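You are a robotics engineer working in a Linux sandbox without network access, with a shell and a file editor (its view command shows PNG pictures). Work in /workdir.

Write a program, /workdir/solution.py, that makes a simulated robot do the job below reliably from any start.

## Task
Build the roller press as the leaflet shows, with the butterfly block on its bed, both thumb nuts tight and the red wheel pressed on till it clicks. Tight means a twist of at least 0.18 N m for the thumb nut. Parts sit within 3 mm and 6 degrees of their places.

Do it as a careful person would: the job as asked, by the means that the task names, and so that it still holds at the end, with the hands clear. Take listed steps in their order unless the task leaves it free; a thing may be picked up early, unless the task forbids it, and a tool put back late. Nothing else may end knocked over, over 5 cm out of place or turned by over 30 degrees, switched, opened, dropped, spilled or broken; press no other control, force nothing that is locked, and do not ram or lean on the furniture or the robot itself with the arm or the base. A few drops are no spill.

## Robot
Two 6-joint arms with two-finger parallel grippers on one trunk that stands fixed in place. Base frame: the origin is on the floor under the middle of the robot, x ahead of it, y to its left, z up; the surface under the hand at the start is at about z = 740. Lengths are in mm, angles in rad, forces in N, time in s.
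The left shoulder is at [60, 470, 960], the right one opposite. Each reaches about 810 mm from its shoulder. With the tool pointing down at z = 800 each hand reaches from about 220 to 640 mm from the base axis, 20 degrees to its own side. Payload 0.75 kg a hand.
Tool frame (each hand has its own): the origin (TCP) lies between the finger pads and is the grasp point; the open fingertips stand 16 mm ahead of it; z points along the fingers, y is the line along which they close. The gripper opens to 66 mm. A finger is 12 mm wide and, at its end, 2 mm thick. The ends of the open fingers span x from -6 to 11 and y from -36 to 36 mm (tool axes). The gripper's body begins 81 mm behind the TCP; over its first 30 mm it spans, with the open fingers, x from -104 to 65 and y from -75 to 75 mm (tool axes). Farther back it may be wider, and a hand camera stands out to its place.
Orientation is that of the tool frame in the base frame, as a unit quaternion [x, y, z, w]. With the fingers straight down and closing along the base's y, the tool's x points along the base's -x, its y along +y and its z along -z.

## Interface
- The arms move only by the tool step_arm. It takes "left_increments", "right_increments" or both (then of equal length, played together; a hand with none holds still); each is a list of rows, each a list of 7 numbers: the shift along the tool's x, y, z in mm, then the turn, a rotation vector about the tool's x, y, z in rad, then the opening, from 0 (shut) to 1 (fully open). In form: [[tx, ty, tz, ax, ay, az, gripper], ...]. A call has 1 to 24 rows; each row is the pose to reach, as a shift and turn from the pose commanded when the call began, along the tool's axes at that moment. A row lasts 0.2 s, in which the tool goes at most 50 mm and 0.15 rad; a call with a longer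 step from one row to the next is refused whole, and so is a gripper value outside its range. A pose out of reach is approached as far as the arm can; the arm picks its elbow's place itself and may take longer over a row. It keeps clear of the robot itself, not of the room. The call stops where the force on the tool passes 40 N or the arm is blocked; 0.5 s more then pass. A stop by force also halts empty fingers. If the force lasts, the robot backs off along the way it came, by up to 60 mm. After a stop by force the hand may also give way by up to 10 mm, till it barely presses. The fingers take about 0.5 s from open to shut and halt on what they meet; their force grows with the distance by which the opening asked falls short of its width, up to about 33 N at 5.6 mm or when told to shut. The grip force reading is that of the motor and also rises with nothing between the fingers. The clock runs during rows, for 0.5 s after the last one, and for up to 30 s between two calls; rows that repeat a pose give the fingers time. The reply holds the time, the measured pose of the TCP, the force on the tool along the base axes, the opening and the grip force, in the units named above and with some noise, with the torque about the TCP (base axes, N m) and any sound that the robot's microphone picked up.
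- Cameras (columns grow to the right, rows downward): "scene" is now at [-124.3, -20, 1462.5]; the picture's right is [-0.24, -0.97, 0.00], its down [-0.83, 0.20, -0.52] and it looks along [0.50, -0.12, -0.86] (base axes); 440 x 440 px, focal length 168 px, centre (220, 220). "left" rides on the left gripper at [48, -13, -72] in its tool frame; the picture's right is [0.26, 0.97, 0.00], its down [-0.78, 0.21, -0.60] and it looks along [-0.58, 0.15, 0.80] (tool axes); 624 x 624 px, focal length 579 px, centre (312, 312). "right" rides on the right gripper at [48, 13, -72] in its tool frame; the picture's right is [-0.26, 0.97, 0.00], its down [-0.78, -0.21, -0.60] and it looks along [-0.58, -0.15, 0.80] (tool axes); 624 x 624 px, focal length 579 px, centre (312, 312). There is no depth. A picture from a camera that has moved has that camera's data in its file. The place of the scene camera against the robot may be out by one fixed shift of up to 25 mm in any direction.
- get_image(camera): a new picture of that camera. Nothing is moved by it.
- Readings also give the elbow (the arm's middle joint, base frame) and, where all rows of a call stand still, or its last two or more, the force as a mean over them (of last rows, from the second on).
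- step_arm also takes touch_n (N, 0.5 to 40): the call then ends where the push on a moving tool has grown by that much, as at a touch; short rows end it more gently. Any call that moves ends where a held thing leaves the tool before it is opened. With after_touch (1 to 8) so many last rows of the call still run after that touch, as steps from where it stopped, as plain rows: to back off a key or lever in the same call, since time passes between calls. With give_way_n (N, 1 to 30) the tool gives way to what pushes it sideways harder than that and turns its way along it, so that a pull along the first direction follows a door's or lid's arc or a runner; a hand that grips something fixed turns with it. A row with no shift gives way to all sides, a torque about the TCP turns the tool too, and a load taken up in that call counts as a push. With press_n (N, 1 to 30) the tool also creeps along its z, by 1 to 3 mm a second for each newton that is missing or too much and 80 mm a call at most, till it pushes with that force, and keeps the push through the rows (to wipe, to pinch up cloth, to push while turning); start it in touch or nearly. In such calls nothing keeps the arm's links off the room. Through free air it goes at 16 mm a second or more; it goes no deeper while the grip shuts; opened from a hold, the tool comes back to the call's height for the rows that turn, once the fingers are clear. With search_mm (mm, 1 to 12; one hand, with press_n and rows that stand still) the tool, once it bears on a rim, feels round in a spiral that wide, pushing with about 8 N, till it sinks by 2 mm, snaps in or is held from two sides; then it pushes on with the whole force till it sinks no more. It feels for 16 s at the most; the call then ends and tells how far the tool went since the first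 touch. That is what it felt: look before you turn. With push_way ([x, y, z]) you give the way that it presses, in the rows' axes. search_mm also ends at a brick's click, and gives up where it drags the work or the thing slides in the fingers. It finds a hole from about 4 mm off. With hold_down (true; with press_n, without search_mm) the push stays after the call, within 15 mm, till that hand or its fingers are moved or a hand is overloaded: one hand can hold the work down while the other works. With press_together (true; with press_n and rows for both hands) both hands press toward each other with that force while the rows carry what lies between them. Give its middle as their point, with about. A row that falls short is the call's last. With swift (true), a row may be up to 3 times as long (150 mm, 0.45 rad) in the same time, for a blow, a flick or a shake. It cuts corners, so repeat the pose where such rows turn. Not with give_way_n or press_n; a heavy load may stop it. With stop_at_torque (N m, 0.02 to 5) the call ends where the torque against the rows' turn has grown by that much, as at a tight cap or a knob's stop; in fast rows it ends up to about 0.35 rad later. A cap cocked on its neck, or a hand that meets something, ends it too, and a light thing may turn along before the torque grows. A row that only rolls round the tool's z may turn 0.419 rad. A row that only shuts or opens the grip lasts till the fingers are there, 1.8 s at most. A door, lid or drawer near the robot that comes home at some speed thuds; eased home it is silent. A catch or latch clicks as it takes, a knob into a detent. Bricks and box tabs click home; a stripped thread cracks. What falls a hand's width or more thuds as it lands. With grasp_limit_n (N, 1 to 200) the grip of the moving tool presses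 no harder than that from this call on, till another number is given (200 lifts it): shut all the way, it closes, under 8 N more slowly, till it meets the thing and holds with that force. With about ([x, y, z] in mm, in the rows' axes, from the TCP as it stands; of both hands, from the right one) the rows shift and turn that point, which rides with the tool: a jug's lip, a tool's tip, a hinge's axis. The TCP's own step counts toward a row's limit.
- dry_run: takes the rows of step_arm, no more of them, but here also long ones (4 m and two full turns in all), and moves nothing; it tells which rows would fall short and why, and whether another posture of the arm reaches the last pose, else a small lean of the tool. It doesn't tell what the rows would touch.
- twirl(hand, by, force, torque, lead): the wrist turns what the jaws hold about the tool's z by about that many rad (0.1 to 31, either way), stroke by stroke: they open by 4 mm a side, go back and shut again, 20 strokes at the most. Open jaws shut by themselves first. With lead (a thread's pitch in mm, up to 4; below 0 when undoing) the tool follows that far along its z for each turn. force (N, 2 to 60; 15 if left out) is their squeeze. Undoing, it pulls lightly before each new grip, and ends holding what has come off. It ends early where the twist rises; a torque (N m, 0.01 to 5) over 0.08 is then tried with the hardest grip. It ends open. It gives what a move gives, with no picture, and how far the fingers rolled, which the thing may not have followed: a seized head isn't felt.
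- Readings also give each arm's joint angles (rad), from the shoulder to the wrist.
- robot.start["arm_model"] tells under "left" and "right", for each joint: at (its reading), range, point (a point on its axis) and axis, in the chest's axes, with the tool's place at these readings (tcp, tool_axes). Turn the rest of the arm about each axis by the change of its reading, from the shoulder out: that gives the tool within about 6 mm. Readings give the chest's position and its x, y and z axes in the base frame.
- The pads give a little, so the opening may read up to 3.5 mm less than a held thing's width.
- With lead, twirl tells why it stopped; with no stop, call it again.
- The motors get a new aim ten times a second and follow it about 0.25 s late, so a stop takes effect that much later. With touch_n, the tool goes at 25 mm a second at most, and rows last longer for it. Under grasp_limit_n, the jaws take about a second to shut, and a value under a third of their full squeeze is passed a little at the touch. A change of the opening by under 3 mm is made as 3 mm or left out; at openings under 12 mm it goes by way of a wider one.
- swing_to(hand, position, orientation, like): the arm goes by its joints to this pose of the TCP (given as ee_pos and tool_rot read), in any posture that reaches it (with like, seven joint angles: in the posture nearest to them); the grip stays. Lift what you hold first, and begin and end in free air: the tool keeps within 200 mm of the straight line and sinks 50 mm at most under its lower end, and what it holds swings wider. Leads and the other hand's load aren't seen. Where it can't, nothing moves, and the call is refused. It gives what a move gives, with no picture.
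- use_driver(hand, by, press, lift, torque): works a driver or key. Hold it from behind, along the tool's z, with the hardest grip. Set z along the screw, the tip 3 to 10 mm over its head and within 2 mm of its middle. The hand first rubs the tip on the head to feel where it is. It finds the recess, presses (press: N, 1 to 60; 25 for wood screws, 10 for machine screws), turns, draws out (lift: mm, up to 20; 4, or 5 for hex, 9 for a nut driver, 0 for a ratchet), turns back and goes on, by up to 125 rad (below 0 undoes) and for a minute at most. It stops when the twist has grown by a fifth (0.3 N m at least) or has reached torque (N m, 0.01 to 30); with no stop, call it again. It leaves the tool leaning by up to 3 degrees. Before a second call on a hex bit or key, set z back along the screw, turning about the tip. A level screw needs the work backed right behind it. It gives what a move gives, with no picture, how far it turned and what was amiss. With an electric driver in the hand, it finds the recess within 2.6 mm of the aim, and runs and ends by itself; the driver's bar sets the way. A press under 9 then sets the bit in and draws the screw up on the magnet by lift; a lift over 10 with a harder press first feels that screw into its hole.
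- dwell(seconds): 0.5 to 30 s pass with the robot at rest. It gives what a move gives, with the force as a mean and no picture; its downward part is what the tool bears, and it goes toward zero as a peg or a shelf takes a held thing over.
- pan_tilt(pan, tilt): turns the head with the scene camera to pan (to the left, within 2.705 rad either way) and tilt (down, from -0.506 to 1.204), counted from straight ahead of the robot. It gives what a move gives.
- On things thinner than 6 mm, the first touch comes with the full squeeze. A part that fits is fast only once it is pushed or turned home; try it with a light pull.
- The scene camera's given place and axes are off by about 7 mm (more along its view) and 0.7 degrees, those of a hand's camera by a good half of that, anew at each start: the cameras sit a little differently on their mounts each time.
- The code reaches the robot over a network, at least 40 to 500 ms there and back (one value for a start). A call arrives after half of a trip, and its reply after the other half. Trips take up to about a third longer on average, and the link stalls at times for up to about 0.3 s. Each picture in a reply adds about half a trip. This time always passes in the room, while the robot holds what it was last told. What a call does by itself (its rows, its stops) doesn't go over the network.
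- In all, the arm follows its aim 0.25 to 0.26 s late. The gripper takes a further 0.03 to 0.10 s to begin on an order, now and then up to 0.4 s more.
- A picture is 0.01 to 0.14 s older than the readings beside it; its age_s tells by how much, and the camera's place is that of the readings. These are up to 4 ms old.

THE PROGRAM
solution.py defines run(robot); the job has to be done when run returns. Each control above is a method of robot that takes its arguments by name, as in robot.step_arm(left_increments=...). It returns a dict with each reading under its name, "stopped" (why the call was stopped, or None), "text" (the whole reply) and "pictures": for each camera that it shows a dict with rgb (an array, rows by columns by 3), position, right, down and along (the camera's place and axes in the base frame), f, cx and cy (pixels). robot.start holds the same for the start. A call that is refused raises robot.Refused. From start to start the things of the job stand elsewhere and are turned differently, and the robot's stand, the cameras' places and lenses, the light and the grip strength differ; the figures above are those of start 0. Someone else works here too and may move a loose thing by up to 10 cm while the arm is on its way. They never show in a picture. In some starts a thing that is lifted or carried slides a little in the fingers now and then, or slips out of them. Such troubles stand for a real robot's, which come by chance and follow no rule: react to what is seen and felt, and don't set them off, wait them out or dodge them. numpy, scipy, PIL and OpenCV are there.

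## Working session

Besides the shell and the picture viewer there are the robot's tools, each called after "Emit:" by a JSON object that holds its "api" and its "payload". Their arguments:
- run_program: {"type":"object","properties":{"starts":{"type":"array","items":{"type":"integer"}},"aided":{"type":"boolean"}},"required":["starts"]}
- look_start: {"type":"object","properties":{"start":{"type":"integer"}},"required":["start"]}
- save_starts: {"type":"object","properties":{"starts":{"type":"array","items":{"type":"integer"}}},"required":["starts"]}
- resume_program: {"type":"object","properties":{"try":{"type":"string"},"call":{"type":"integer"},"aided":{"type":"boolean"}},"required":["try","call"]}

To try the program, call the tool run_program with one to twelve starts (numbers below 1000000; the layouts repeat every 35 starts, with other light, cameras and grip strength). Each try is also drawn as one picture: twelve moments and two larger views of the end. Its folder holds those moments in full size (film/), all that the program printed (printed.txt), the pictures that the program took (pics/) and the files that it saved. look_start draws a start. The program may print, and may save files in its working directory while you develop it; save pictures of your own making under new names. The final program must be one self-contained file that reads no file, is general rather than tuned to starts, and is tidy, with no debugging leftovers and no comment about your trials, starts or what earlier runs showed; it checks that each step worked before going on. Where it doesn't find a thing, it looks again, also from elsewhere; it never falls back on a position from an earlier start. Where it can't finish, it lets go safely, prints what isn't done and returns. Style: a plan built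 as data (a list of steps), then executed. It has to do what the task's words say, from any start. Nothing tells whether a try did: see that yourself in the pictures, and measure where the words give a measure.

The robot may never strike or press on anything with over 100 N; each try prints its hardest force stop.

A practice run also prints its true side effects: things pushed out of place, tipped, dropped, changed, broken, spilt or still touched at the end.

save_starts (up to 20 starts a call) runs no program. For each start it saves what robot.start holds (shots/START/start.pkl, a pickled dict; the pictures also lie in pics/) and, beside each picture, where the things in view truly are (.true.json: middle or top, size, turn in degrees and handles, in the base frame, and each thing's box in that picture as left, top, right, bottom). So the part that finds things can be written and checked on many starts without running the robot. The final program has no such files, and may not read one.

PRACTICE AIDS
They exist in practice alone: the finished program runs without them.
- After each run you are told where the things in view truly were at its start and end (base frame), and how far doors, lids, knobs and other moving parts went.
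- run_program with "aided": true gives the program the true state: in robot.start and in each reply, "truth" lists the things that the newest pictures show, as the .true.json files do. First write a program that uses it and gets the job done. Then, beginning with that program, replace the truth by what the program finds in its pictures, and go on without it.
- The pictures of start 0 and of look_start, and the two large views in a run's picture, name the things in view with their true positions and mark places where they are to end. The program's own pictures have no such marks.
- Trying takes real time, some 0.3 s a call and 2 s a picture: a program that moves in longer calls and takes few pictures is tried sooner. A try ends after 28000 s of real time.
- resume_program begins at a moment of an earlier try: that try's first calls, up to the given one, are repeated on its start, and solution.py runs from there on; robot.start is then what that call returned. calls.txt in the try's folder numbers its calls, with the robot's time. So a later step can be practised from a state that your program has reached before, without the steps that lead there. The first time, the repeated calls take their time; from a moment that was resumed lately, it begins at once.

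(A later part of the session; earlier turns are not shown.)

```bash
cd /workdir; ls dev bak; wc -l dev/*.py
```

```text
bak:
dev_021
dev_026
dev_027
dev_028
dev_029

dev:
arm.py
belief.py
body.py
build.py
dims.py
dv.py
ed.py
fakeworld.py
feas.py
flow.py
gather.py
geo.py
hands.py
job.py
kin.py
layout.py
lg.sh
main.py
mk.py
off.py
parts.py
parts0.py
plan_view.py
reach.py
rep.py
rp.py
scout.py
sh.py
shape.py
sheet.py
sight.py
small.py
sum.py
tdet.py
tr.py
truth.py
vis0.py
world.py
x_dev.py
x_joint.py
x_noise.py
x_rep.py
x_spy.py
x_survey.py
x_try.py
   207 dev/arm.py
    58 dev/belief.py
   102 dev/body.py
    14 dev/build.py
    55 dev/dims.py
    38 dev/dv.py
     6 dev/ed.py
    20 dev/fakeworld.py
    16 dev/feas.py
    66 dev/flow.py
    22 dev/gather.py
    93 dev/geo.py
   137 dev/hands.py
   427 dev/job.py
    22 dev/kin.py
   126 dev/layout.py
    24 dev/main.py
     9 dev/mk.py
     7 dev/off.py
   185 dev/parts.py
    30 dev/parts0.py
     8 dev/plan_view.py
   260 dev/reach.py
    56 dev/rep.py
    22 dev/rp.py
   153 dev/scout.py
    13 dev/sh.py
   118 dev/shape.py
    14 dev/sheet.py
   245 dev/sight.py
    21 dev/small.py
    27 dev/sum.py
    38 dev/tdet.py
     9 dev/tr.py
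    14 dev/truth.py
   128 dev/vis0.py
   343 dev/world.py
    65 dev/x_dev.py
    15 dev/x_joint.py
    25 dev/x_noise.py
    21 dev/x_rep.py
    55 dev/x_spy.py
    43 dev/x_survey.py
    13 dev/x_try.py
  3370 total
```

```bash
cd /workdir/dev; cat job.py
```

```text
from hands import *

import contextlib

PITCH = 1.25
SNUG, FIRM, TIGHT = 0.12, 0.225, 0.36


class Job(Hands):
    """Builds the press."""

    def __init__(self, robot):
        super().__init__(robot)
        self.steps, self.base, self.drags, self.eyes = leaflet_steps(), None, 0, []

    def site_base(self, pressing):
        """Drags the base, if need be, to where the arms reach all that some steps call for, and best the later ones too."""
        while True:
            self.recount()
            self.base = self.find(BASE)
            self.base.lay_flat()
            self.base.credit = 2
            site = choose_site(self.world, self.base, self.steps, pressing, 6 + 25 * self.drags)
            if site is None:
                return
            self.drag_base(site)

    def drag_base(self, site):
        base, lane = self.base, self.world.middle()[1] + 16
        here = base.pose()
        turn = (yaw_of(site) - yaw_of(here) + 180) % 360 - 180
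        marks = [(*here[:2, 3], 0), (here[0, 3], lane, 0), (site[0, 3] + 25, lane, turn), (*site[:2, 3], turn)]
        marks = np.array(marks if unlike(BASE.shape, site, here, 40, 25) else marks[::3])
        run = np.r_[0, np.cumsum(np.linalg.norm(np.diff(marks, axis=0) * (1, 1, 1.5), axis=1))]
        marks = np.array([np.interp(np.linspace(0, run[-1], int(run[-1] / 14) + 2), run, column) for column in marks.T]).T
        stops = np.array([pose((x, y, here[2, 3]), rot("z", yaw_of(here) + a)) for x, y, a in marks])
        berth = Berth(BASE, here, UP, 0, room_in(self.world, base), 6)
        tools, choices = stops[:, None] @ inv(here) @ berth.tools, []
        for arm in self.body.arms:
            q = arm.joints(tools)
            goes = np.cumprod((strain(q) < 5) & off_robot(tools) & (abs(np.diff(q, axis=0, prepend=q[:1])).max(2) < 0.6), axis=0)
            costs = berth.strains(arm) + [grasp.cost for grasp, _ in berth.options] + 20 * (1 - goes.mean(0))
            costs += [berth.tightness(k) if cost < np.inf else 0 for k, cost in enumerate(costs)]
            choices.append((costs.min(), arm, costs.argmin(), goes[:, costs.argmin()].sum()))
        cost, arm, k, count = min(choices, key=lambda choice: choice[0])
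        if cost == np.inf:
            raise Trouble("no way to grip the base")
        self.take(arm, base, berth, k)
        self.drags += 1
        self.haul(arm, base, stops[1:count])
        self.release_base(arm)

    def release_base(self, arm):
        base = self.base
        self.release(arm, base.opening)
        base.unsettle((6, 6, 0), (0, 0, 6))
        base.lay_flat()
        for eye in (arm, self.body.other(arm)):
            self.face(eye, base.middle(), [(base.shape, base.pose())], slopes=(40, 50, 60), distances=(300, 360))
            self.watch(eye, base)

    def host(self, step):
        return self.base if step.host is None else step.host.thing

    def frame(self, step):
        """The base's pose, put right across a step's way by the part that guides it."""
        T = self.base.pose()
        guided = T if step.host is None else step.host.thing.pose() @ inv(step.host.place)
        way = guided[:3, :3] @ step.way
        return shifted(guided, way * (way @ ((T - guided) @ step.place)[:3, 3]))

    def target(self, step, out=0.0):
        """The pose of a step's part, so many mm before its place."""
        return self.frame(step) @ shifted(step.place, step.way * out)

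    def inward(self, step):
        return -self.frame(step)[:3, :3] @ step.way

    def aside(self, step):
        """How far, and to which side, a step's part is off its way."""
        at, way = (step.thing.pose() - self.target(step))[:3, 3], self.inward(step)
        return at - way * (at @ way)

    def offset(self, step):
        """How far a step's part is from its place: along its way and across it in mm, and in degrees."""
        T, goal = step.thing.pose(), self.target(step)
        return (goal - T)[:3, 3] @ self.inward(step), np.linalg.norm(self.aside(step)), turn_between(step.kind.shape, goal, T)

    def measure(self, step):
        """Looks at a step's part and its guide with the cameras that are turned on them, and notes how well it shows."""
        before = self.base.pose()
        fits = [self.watch(eye, *dict.fromkeys([self.base, self.host(step)]), step.thing) for eye in self.eyes]
        step.seen = max([part.quality for *_, part in fits if part and part.share > 0.15], default=0)
        bases = [base for base, *_ in fits if base and base.share > 0.15]
        if bases and not any(base.good for base in bases):
            raise Trouble("the base cannot be made out")
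        if unlike(BASE.shape, before, self.base.pose(), 20, 15):
            raise Trouble("the base has moved")

    def remeasure(self, step):
        """Measures anew after a touch, which may have shifted things."""
        thing = step.thing
        self.base.unsettle((1, 1, 0), (0, 0, 0.5))
        if step.host is not None:
            self.belief.loosen(step.host.thing.place, step.host.play)
            step.host.thing.pin(self.base, step.host.place, 1.5 * step.host.play)
        if thing.carrier in self.body.arms:
            thing.slide(0.7, 1.5)
            self.belief.loosen(thing.carrier.slack, spread(0.8, 0.2))
        else:
            thing.unsettle(1.2, 1.2)
        self.measure(step)

    def bring(self, step, out, aside=(0, 0, 0)):
        thing = step.thing
        self.body.line(thing.carrier, shifted(self.target(step, out), aside) @ inv(thing.place.value), 4)

    def is_in(self, step):
        return step.thing in self.world.things and isinstance(step.thing.carrier, Thing)

    def is_covered(self, step):
        """Whether a step's part bears later parts, and so must not be lifted."""
        return any(step in later.under and self.is_in(later) for later in self.steps)

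    def fit(self, step):
        """Carries out a step of the leaflet, goes on with it, or sees that it is done."""
        if self.is_in(step) and self.behold(step):
            return
        if self.is_in(step):
            self.regrip(step)
        else:
            self.fetch(step)
            self.insert(step)
        step.thing.credit = 2
        getattr(self, step.ending)(step)
        self.remeasure(step)
        if not (step.unfastened or self.sits(step)):
            raise Trouble(f"the {step.kind.name} does not sit right")
        step.thing.give = 2 * step.play

    def behold(self, step):
        """Looks afresh at a part that was left in the press; True if its step is done. One that has come off counts as loose again."""
        thing = step.thing
        self.belief.loosen(thing.place, step.play)
        for _ in range(3):
            subjects, bearings = [(thing.shape, thing.pose()), (BASE.shape, self.base.pose())], self.dice.permutation(BEARINGS)[:6]
            self.eyes = [arm for arm in self.body.arms if self.face(arm, thing.middle(), subjects, bearings=bearings)]
            self.remeasure(step)
            if step.seen > 0.45:
                break
        along, across, turn = self.offset(step)
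        if self.is_covered(step):
            return not step.unfastened and (step.seen < 0.45 or self.sits(step))
        if step.seen < 0.35:
            self.world.forget(thing)
        elif across > 7 + 2 * step.play.max() or turn > 12 or along > step.travel - step.bite + 1:
            thing.hand_to(None)
            thing.credit = 1
        return self.is_in(step) and not step.unfastened and self.sits(step)

    def sits(self, step):
        """Whether a part was last seen in its place. Each miss makes the next check a little more lenient."""
        along, across, turn = self.offset(step)
        error, grace = max(abs(along), across, turn / max(1.8, 50 / step.kind.shape.radius)), min(step.misses / 5, 1)
        right = error < 2.2 + 0.7 * grace and step.seen > 0.45 - 0.1 * grace
        step.misses += not right
        return right

    def fetch(self, step):
        """Brings a part to the start of its way in, by way of a spot on the table if one grip will not do."""
        self.recount()
        if step.thing not in self.world.things:
            step.thing = None
            self.find(step.kind)
        for _ in range(4):
            place = place_berth(step, self.frame(step), room_in(self.world, step.thing))
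            if np.min(place.costs(self.body.arms)) == np.inf:
                raise Trouble(f"no room to put the {step.kind.name} in")
            carry = self.plan_carry([step.thing] if step.thing else self.loose(step.kind), place)
            step.thing = carry.thing
            self.carry(carry)
            if carry.place.T is place.T:
                return
            self.set_down(carry)
        raise Trouble(f"the {step.kind.name} does not get any nearer")

    def plan_carry(self, things, place):
        """The next carry on the way to a place. Loose things that seem to offer no grip will be looked for anew."""
        held = things[0].carrier is not None
        carry = next_carry(self.world, things, place) or held and lay_down(self.world, things[0])
        if not carry:
            for thing in things * (not held):
                self.world.forget(thing)
            raise Trouble(f"no way to grip the {place.kind.name}")
        return carry

    def grip_for(self, step, arms, also=()):
        """The arm, the berth and its option with which a part that is in the press is best gripped."""
        thing = step.thing
        berth = berth_in_press(step.kind, thing.pose(), -self.inward(step), 0, room_in(self.world, thing, also=also))
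        carry = Carry(thing, berth, berth, arms)
        if carry.cost == np.inf:
            raise Trouble(f"no way to grip the {step.kind.name}")
        return carry.arm, thing, berth, carry.taking

    def regrip(self, step):
        """Takes hold again of a part that is on its guide, but not home."""
        self.take(*self.grip_for(step, self.body.arms))
        self.attend(step, self.offset(step)[0] + 3)

    def attend(self, step, out, bearings=BEARINGS):
        """Turns both cameras on a part in the hand and its guide, for its way in from so many mm before its place."""
        arm = step.thing.carrier
        poses = [self.target(step, out), self.target(step, step.short)]
        seen = any(self.observe(arm, step.thing, self.host(step), poses, sides) for sides in (bearings, BEARINGS))
        self.eyes = [self.body.other(arm)] * seen + [arm]
        self.measure(step)

    def tries(self, step, count):
        """Counts tries and gives for each how far to aim aside, which allows for the side to which the last one missed."""
        allowance = np.zeros(3)
        for attempt in range(count):
            yield attempt, allowance + 0.5 * (attempt > 1) * np.cross(self.dice.normal(size=3), self.inward(step))
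            allowance = np.clip(allowance - 0.4 * self.aside(step), -1.5, 1.5)

    def insert(self, step):
        """Lines a part up before its guide and tries it in, till it goes."""
        self.attend(step, step.travel + 4)
        for attempt, aside in self.tries(step, 12):
            if attempt:
                self.back_out(step, step.travel + 11)
            if attempt % 3 == 2:
                self.attend(step, step.travel + 4, self.dice.permutation(BEARINGS)[:3])
            self.line_up(step, step.travel)
            if self.enter(step, aside):
                return
        raise Trouble(f"the {step.kind.name} does not go in")

    def back_out(self, step, out):
        self.body.relax(step.thing.carrier)
        self.bring(step, out)
        self.remeasure(step)

    def line_up(self, step, mouth):
        for out in (7, 5, 3.5):
            self.bring(step, mouth + out)
            self.measure(step)
            along, across, turn = self.offset(step)
            if across < 2 and turn < 0.8 and along < mouth + 9:
                break

    def enter(self, step, aside):
        """Pushes a part lightly into its guide's mouth, and a little harder if it catches there. False if it stays out."""
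        thing = step.thing
        for beyond in (3, 7):
            goal = self.target(step, max(step.travel - step.bite - beyond, step.short))[:3, 3] + aside
            self.body.advance(thing.carrier, thing.place.value[:3, 3], goal, self.inward(step))
            self.remeasure(step)
            along, across, _ = self.offset(step)
            depth = step.travel - along
            if across > 3.5 or not step.bite - 1.4 < depth < step.bite:
                break
        return depth >= step.bite and across < 3.5

    def seat(self, step):
        """Lowers a part along its guide till it sits, and lets go. Where it catches, it is lifted and aimed anew."""
        thing, left = step.thing, 0
        if 0 < step.ledge < self.offset(step)[0]:
            self.line_up(step, step.ledge)
        for attempt, aside in self.tries(step, 8):
            if attempt and not self.is_covered(step):
                self.back_out(step, min(step.short + max(1.8 * left, left + 3), step.travel - step.bite))
            self.bring(step, step.short - min(0.5 + attempt * (left > 2.2), 2.5), aside)
            self.remeasure(step)
            along, across, _ = self.offset(step)
            left = along - step.short
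            if left < 2.2 and across < 1.6 + 0.25 * attempt:
                break
        self.release(thing.carrier, thing.opening, self.host(step))
        self.expect(step, step.short + 2)

    def expect(self, step, mm):
        """Takes it that a part has gone on by up to so much toward its place."""
        step.thing.place.value = shifted(step.thing.place.value, -step.way * np.clip(self.offset(step)[0], 0, mm))

    def screw(self, step):
        """Runs a nut down its rod stroke by stroke. It is tightened only once both are down, lest it tilt the bridge."""
        nut, arm = step.thing, step.thing.carrier
        visits = [other.visits for other in self.steps if other.kind is NUT]
        need, twists = TIGHT if all(visits) else SNUG, []
        nut.hand_to(self.base)
        for _ in range(20):
            start = arm.aim[5]
            twists += self.wind_on(step, arm, need)
            self.expect(step, PITCH * (arm.aim[5] - start) / (2 * np.pi))
            if np.mean(twists[-2:]) >= need or sum(twist > FIRM for twist in twists) >= 12:
                break
            self.body.relax(arm)
            self.body.grip(arm, nut.width + 22)
            self.body.roll(arm, 0)
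            self.body.roll(arm, -STROKE)
            self.remeasure(step)
            if not any(visits) and self.offset(step)[0] < 1.9:
                break
            self.centre_on(step, arm)
        else:
            raise Trouble(f"the {step.kind.name} does not get tight")
        step.visits, step.unfastened = step.visits + 1, need < TIGHT
        self.release(arm, nut.width + 12)

    def wind_on(self, step, arm, need):
        """Turns a nut on by a stroke, in shorter strides as it nears its seat, while the hand stays over it. Gives the twists."""
        self.body.relax(arm)
        self.body.grip(arm, 0)
        if abs(arm.width - step.thing.width) > 4:
            raise Trouble(f"the {step.kind.name} is not between the fingers")
        way, height, twists = self.inward(step), self.offset(step)[0], [0, 0]
        self.body.strive({arm: arm.pressing(arm.q, way * (4 if height > 5.5 else 1.5))})
        hub = apply(inv(arm.tool()), step.thing.middle()) * (1, 0, 0) + PAD[:3, 3] * (0, 0, 1)
        start = apply(arm.tool(), hub)
        while arm.aim[5] < STROKE - 0.05 and np.mean(twists[-2:]) < need:
            loaded = max(twists[-2:]) > SNUG
            self.body.orbit(arm, min(arm.aim[5] + (0.28 if loaded else 0.56 if height < 1.9 else 1.12), STROKE), hub, way)
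            twists.append(-arm.twist)
            if np.linalg.norm(np.cross(apply(arm.tool(), hub) - start, way)) > (2.5 if loaded else 3.5) and len(twists) > 4:
                break
        return twists

    def centre_on(self, step, arm):
        """Sets the open fingers square round a nut."""
        for _ in range(3):
            T = arm.tool() @ PAD
            lean = np.cross(T[:3, 2], self.inward(step))
            upright = twist(np.r_[0, 0, 0, lean * (np.linalg.norm(lean) > 0.045)]) @ T
            goal = pose(apply(step.thing.pose(), (0, 0, 10.3)), upright[:3, :3])
            if np.linalg.norm(untwist(inv(T) @ goal) / spread(1.3, 2.5)) < 1:
                break
            self.body.line(arm, goal @ inv(PAD), 4)
            self.body.relax(arm)

    def press_on(self, step):
        """Pushes the wheel on while the other hand holds the press by its bridge, and sets the roller back in the middle."""
        wheel, arm, way = step.thing, step.thing.carrier, self.inward(step)
        if step.unfastened:
            other = self.body.other(arm)
            bridge = next(earlier for earlier in self.steps if earlier.kind is BRIDGE)
            self.body.relax(arm)
            shifts = (0 * way, 20 * way, 40 * way, -BACK_OFF * arm.tool()[:3, 2])
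            self.clasp(*self.grip_for(bridge, [other], [(solid, shifted(T, by)) for solid, T in arm_solids(arm) for by in shifts]))
            self.push_home(step, arm, other)
            self.release(other, other.width + 8)
            wheel.slide(2, 2)
            self.base.unsettle((3, 3, 0), (0, 0, 2))
            self.belief.loosen(step.host.thing.place, step.host.play)
            self.attend(step, 0)
        for _ in range(5):
            off = (self.target(step.host) - step.host.thing.pose())[:3, 3] @ self.inward(step)
            if abs(off) < 1.2:
                break
            before = arm.tool()[:3, 3]
            self.body.advance(arm, (0, 0, 0), before + off * self.inward(step), self.inward(step))
            self.body.relax(arm)
            self.remeasure(step)
        self.release(arm, wheel.opening, self.host(step))

    def push_home(self, step, arm, other):
        """Pushes a part harder and harder against the other hand till it clicks."""
        way, start, stand, clicks = self.inward(step), arm.tool(), other.q, self.body.clicks
        for force in range(4, 37, 4):
            gone = (arm.tool() - start)[:3, 3] @ way
            q = arm.joints(shifted(start, gone * way))
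            if self.body.clicks > clicks or gone > 25 or np.isnan(q).any():
                break
            brace = -0.8 * max(force - 5, 0) * way - 8 * np.array(UP)
            self.body.strive({arm: arm.pressing(q, force * way), other: other.pressing(stand, brace, rub=0)})
        self.body.relax(arm, other)
        step.unfastened = self.body.clicks == clicks
        if step.unfastened:
            raise Trouble(f"the {step.kind.name} does not click")

    def recover(self):
        """Brings the hands into a state from which any step can begin."""
        self.body.relax(*self.body.arms)
        if self.base is not None:
            self.base.unsettle((3, 3, 0), (0, 0, 2))
        for arm in sorted(self.body.arms, key=lambda arm: -arm.tool()[2, 3]):
            for thing in self.held(arm):
                if thing is self.base:
                    self.release_base(arm)
                elif arm.width < thing.width - 6:
                    self.world.forget(thing)
                elif thing.credit > 1:
                    self.release(arm, thing.opening, self.base)
            if not self.held(arm) and arm.opening < OPEN:
                self.release(arm, min(max(arm.width + 7 * (arm.opening == 0), 4), OPEN))
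        for arm in self.body.arms:
            self.draw_back(arm)
            if arm.adrift and self.park(arm):
                with contextlib.suppress(self.robot.Refused):
                    self.body.regain(arm)

    def persist(self, action, *things, tries=8):
        """Does something, if need be several times over. False if it does not come off."""
        for attempt in range(tries):
            self.intent = []
            try:
                if attempt:
                    self.recover()
                action(*things)
                return True
            except (Trouble, self.robot.Refused) as trouble:
                print(f"Trying again: {trouble}")
                self.world.snags += self.intent
        return False

    def stand_clear(self):
        """Puts down whatever is in a hand, and takes the arms away."""
        self.recover()
        for arm in self.body.arms:
            for thing in self.held(arm):
                carry = lay_down(self.world, thing)
                if carry is None:
                    raise Trouble(f"no spot for the {thing.kind.name}")
                self.carry(carry)
                self.set_down(carry)
        if not all([self.park(arm) for arm in self.body.arms]):
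            raise Trouble("no clear path away from the press")
```

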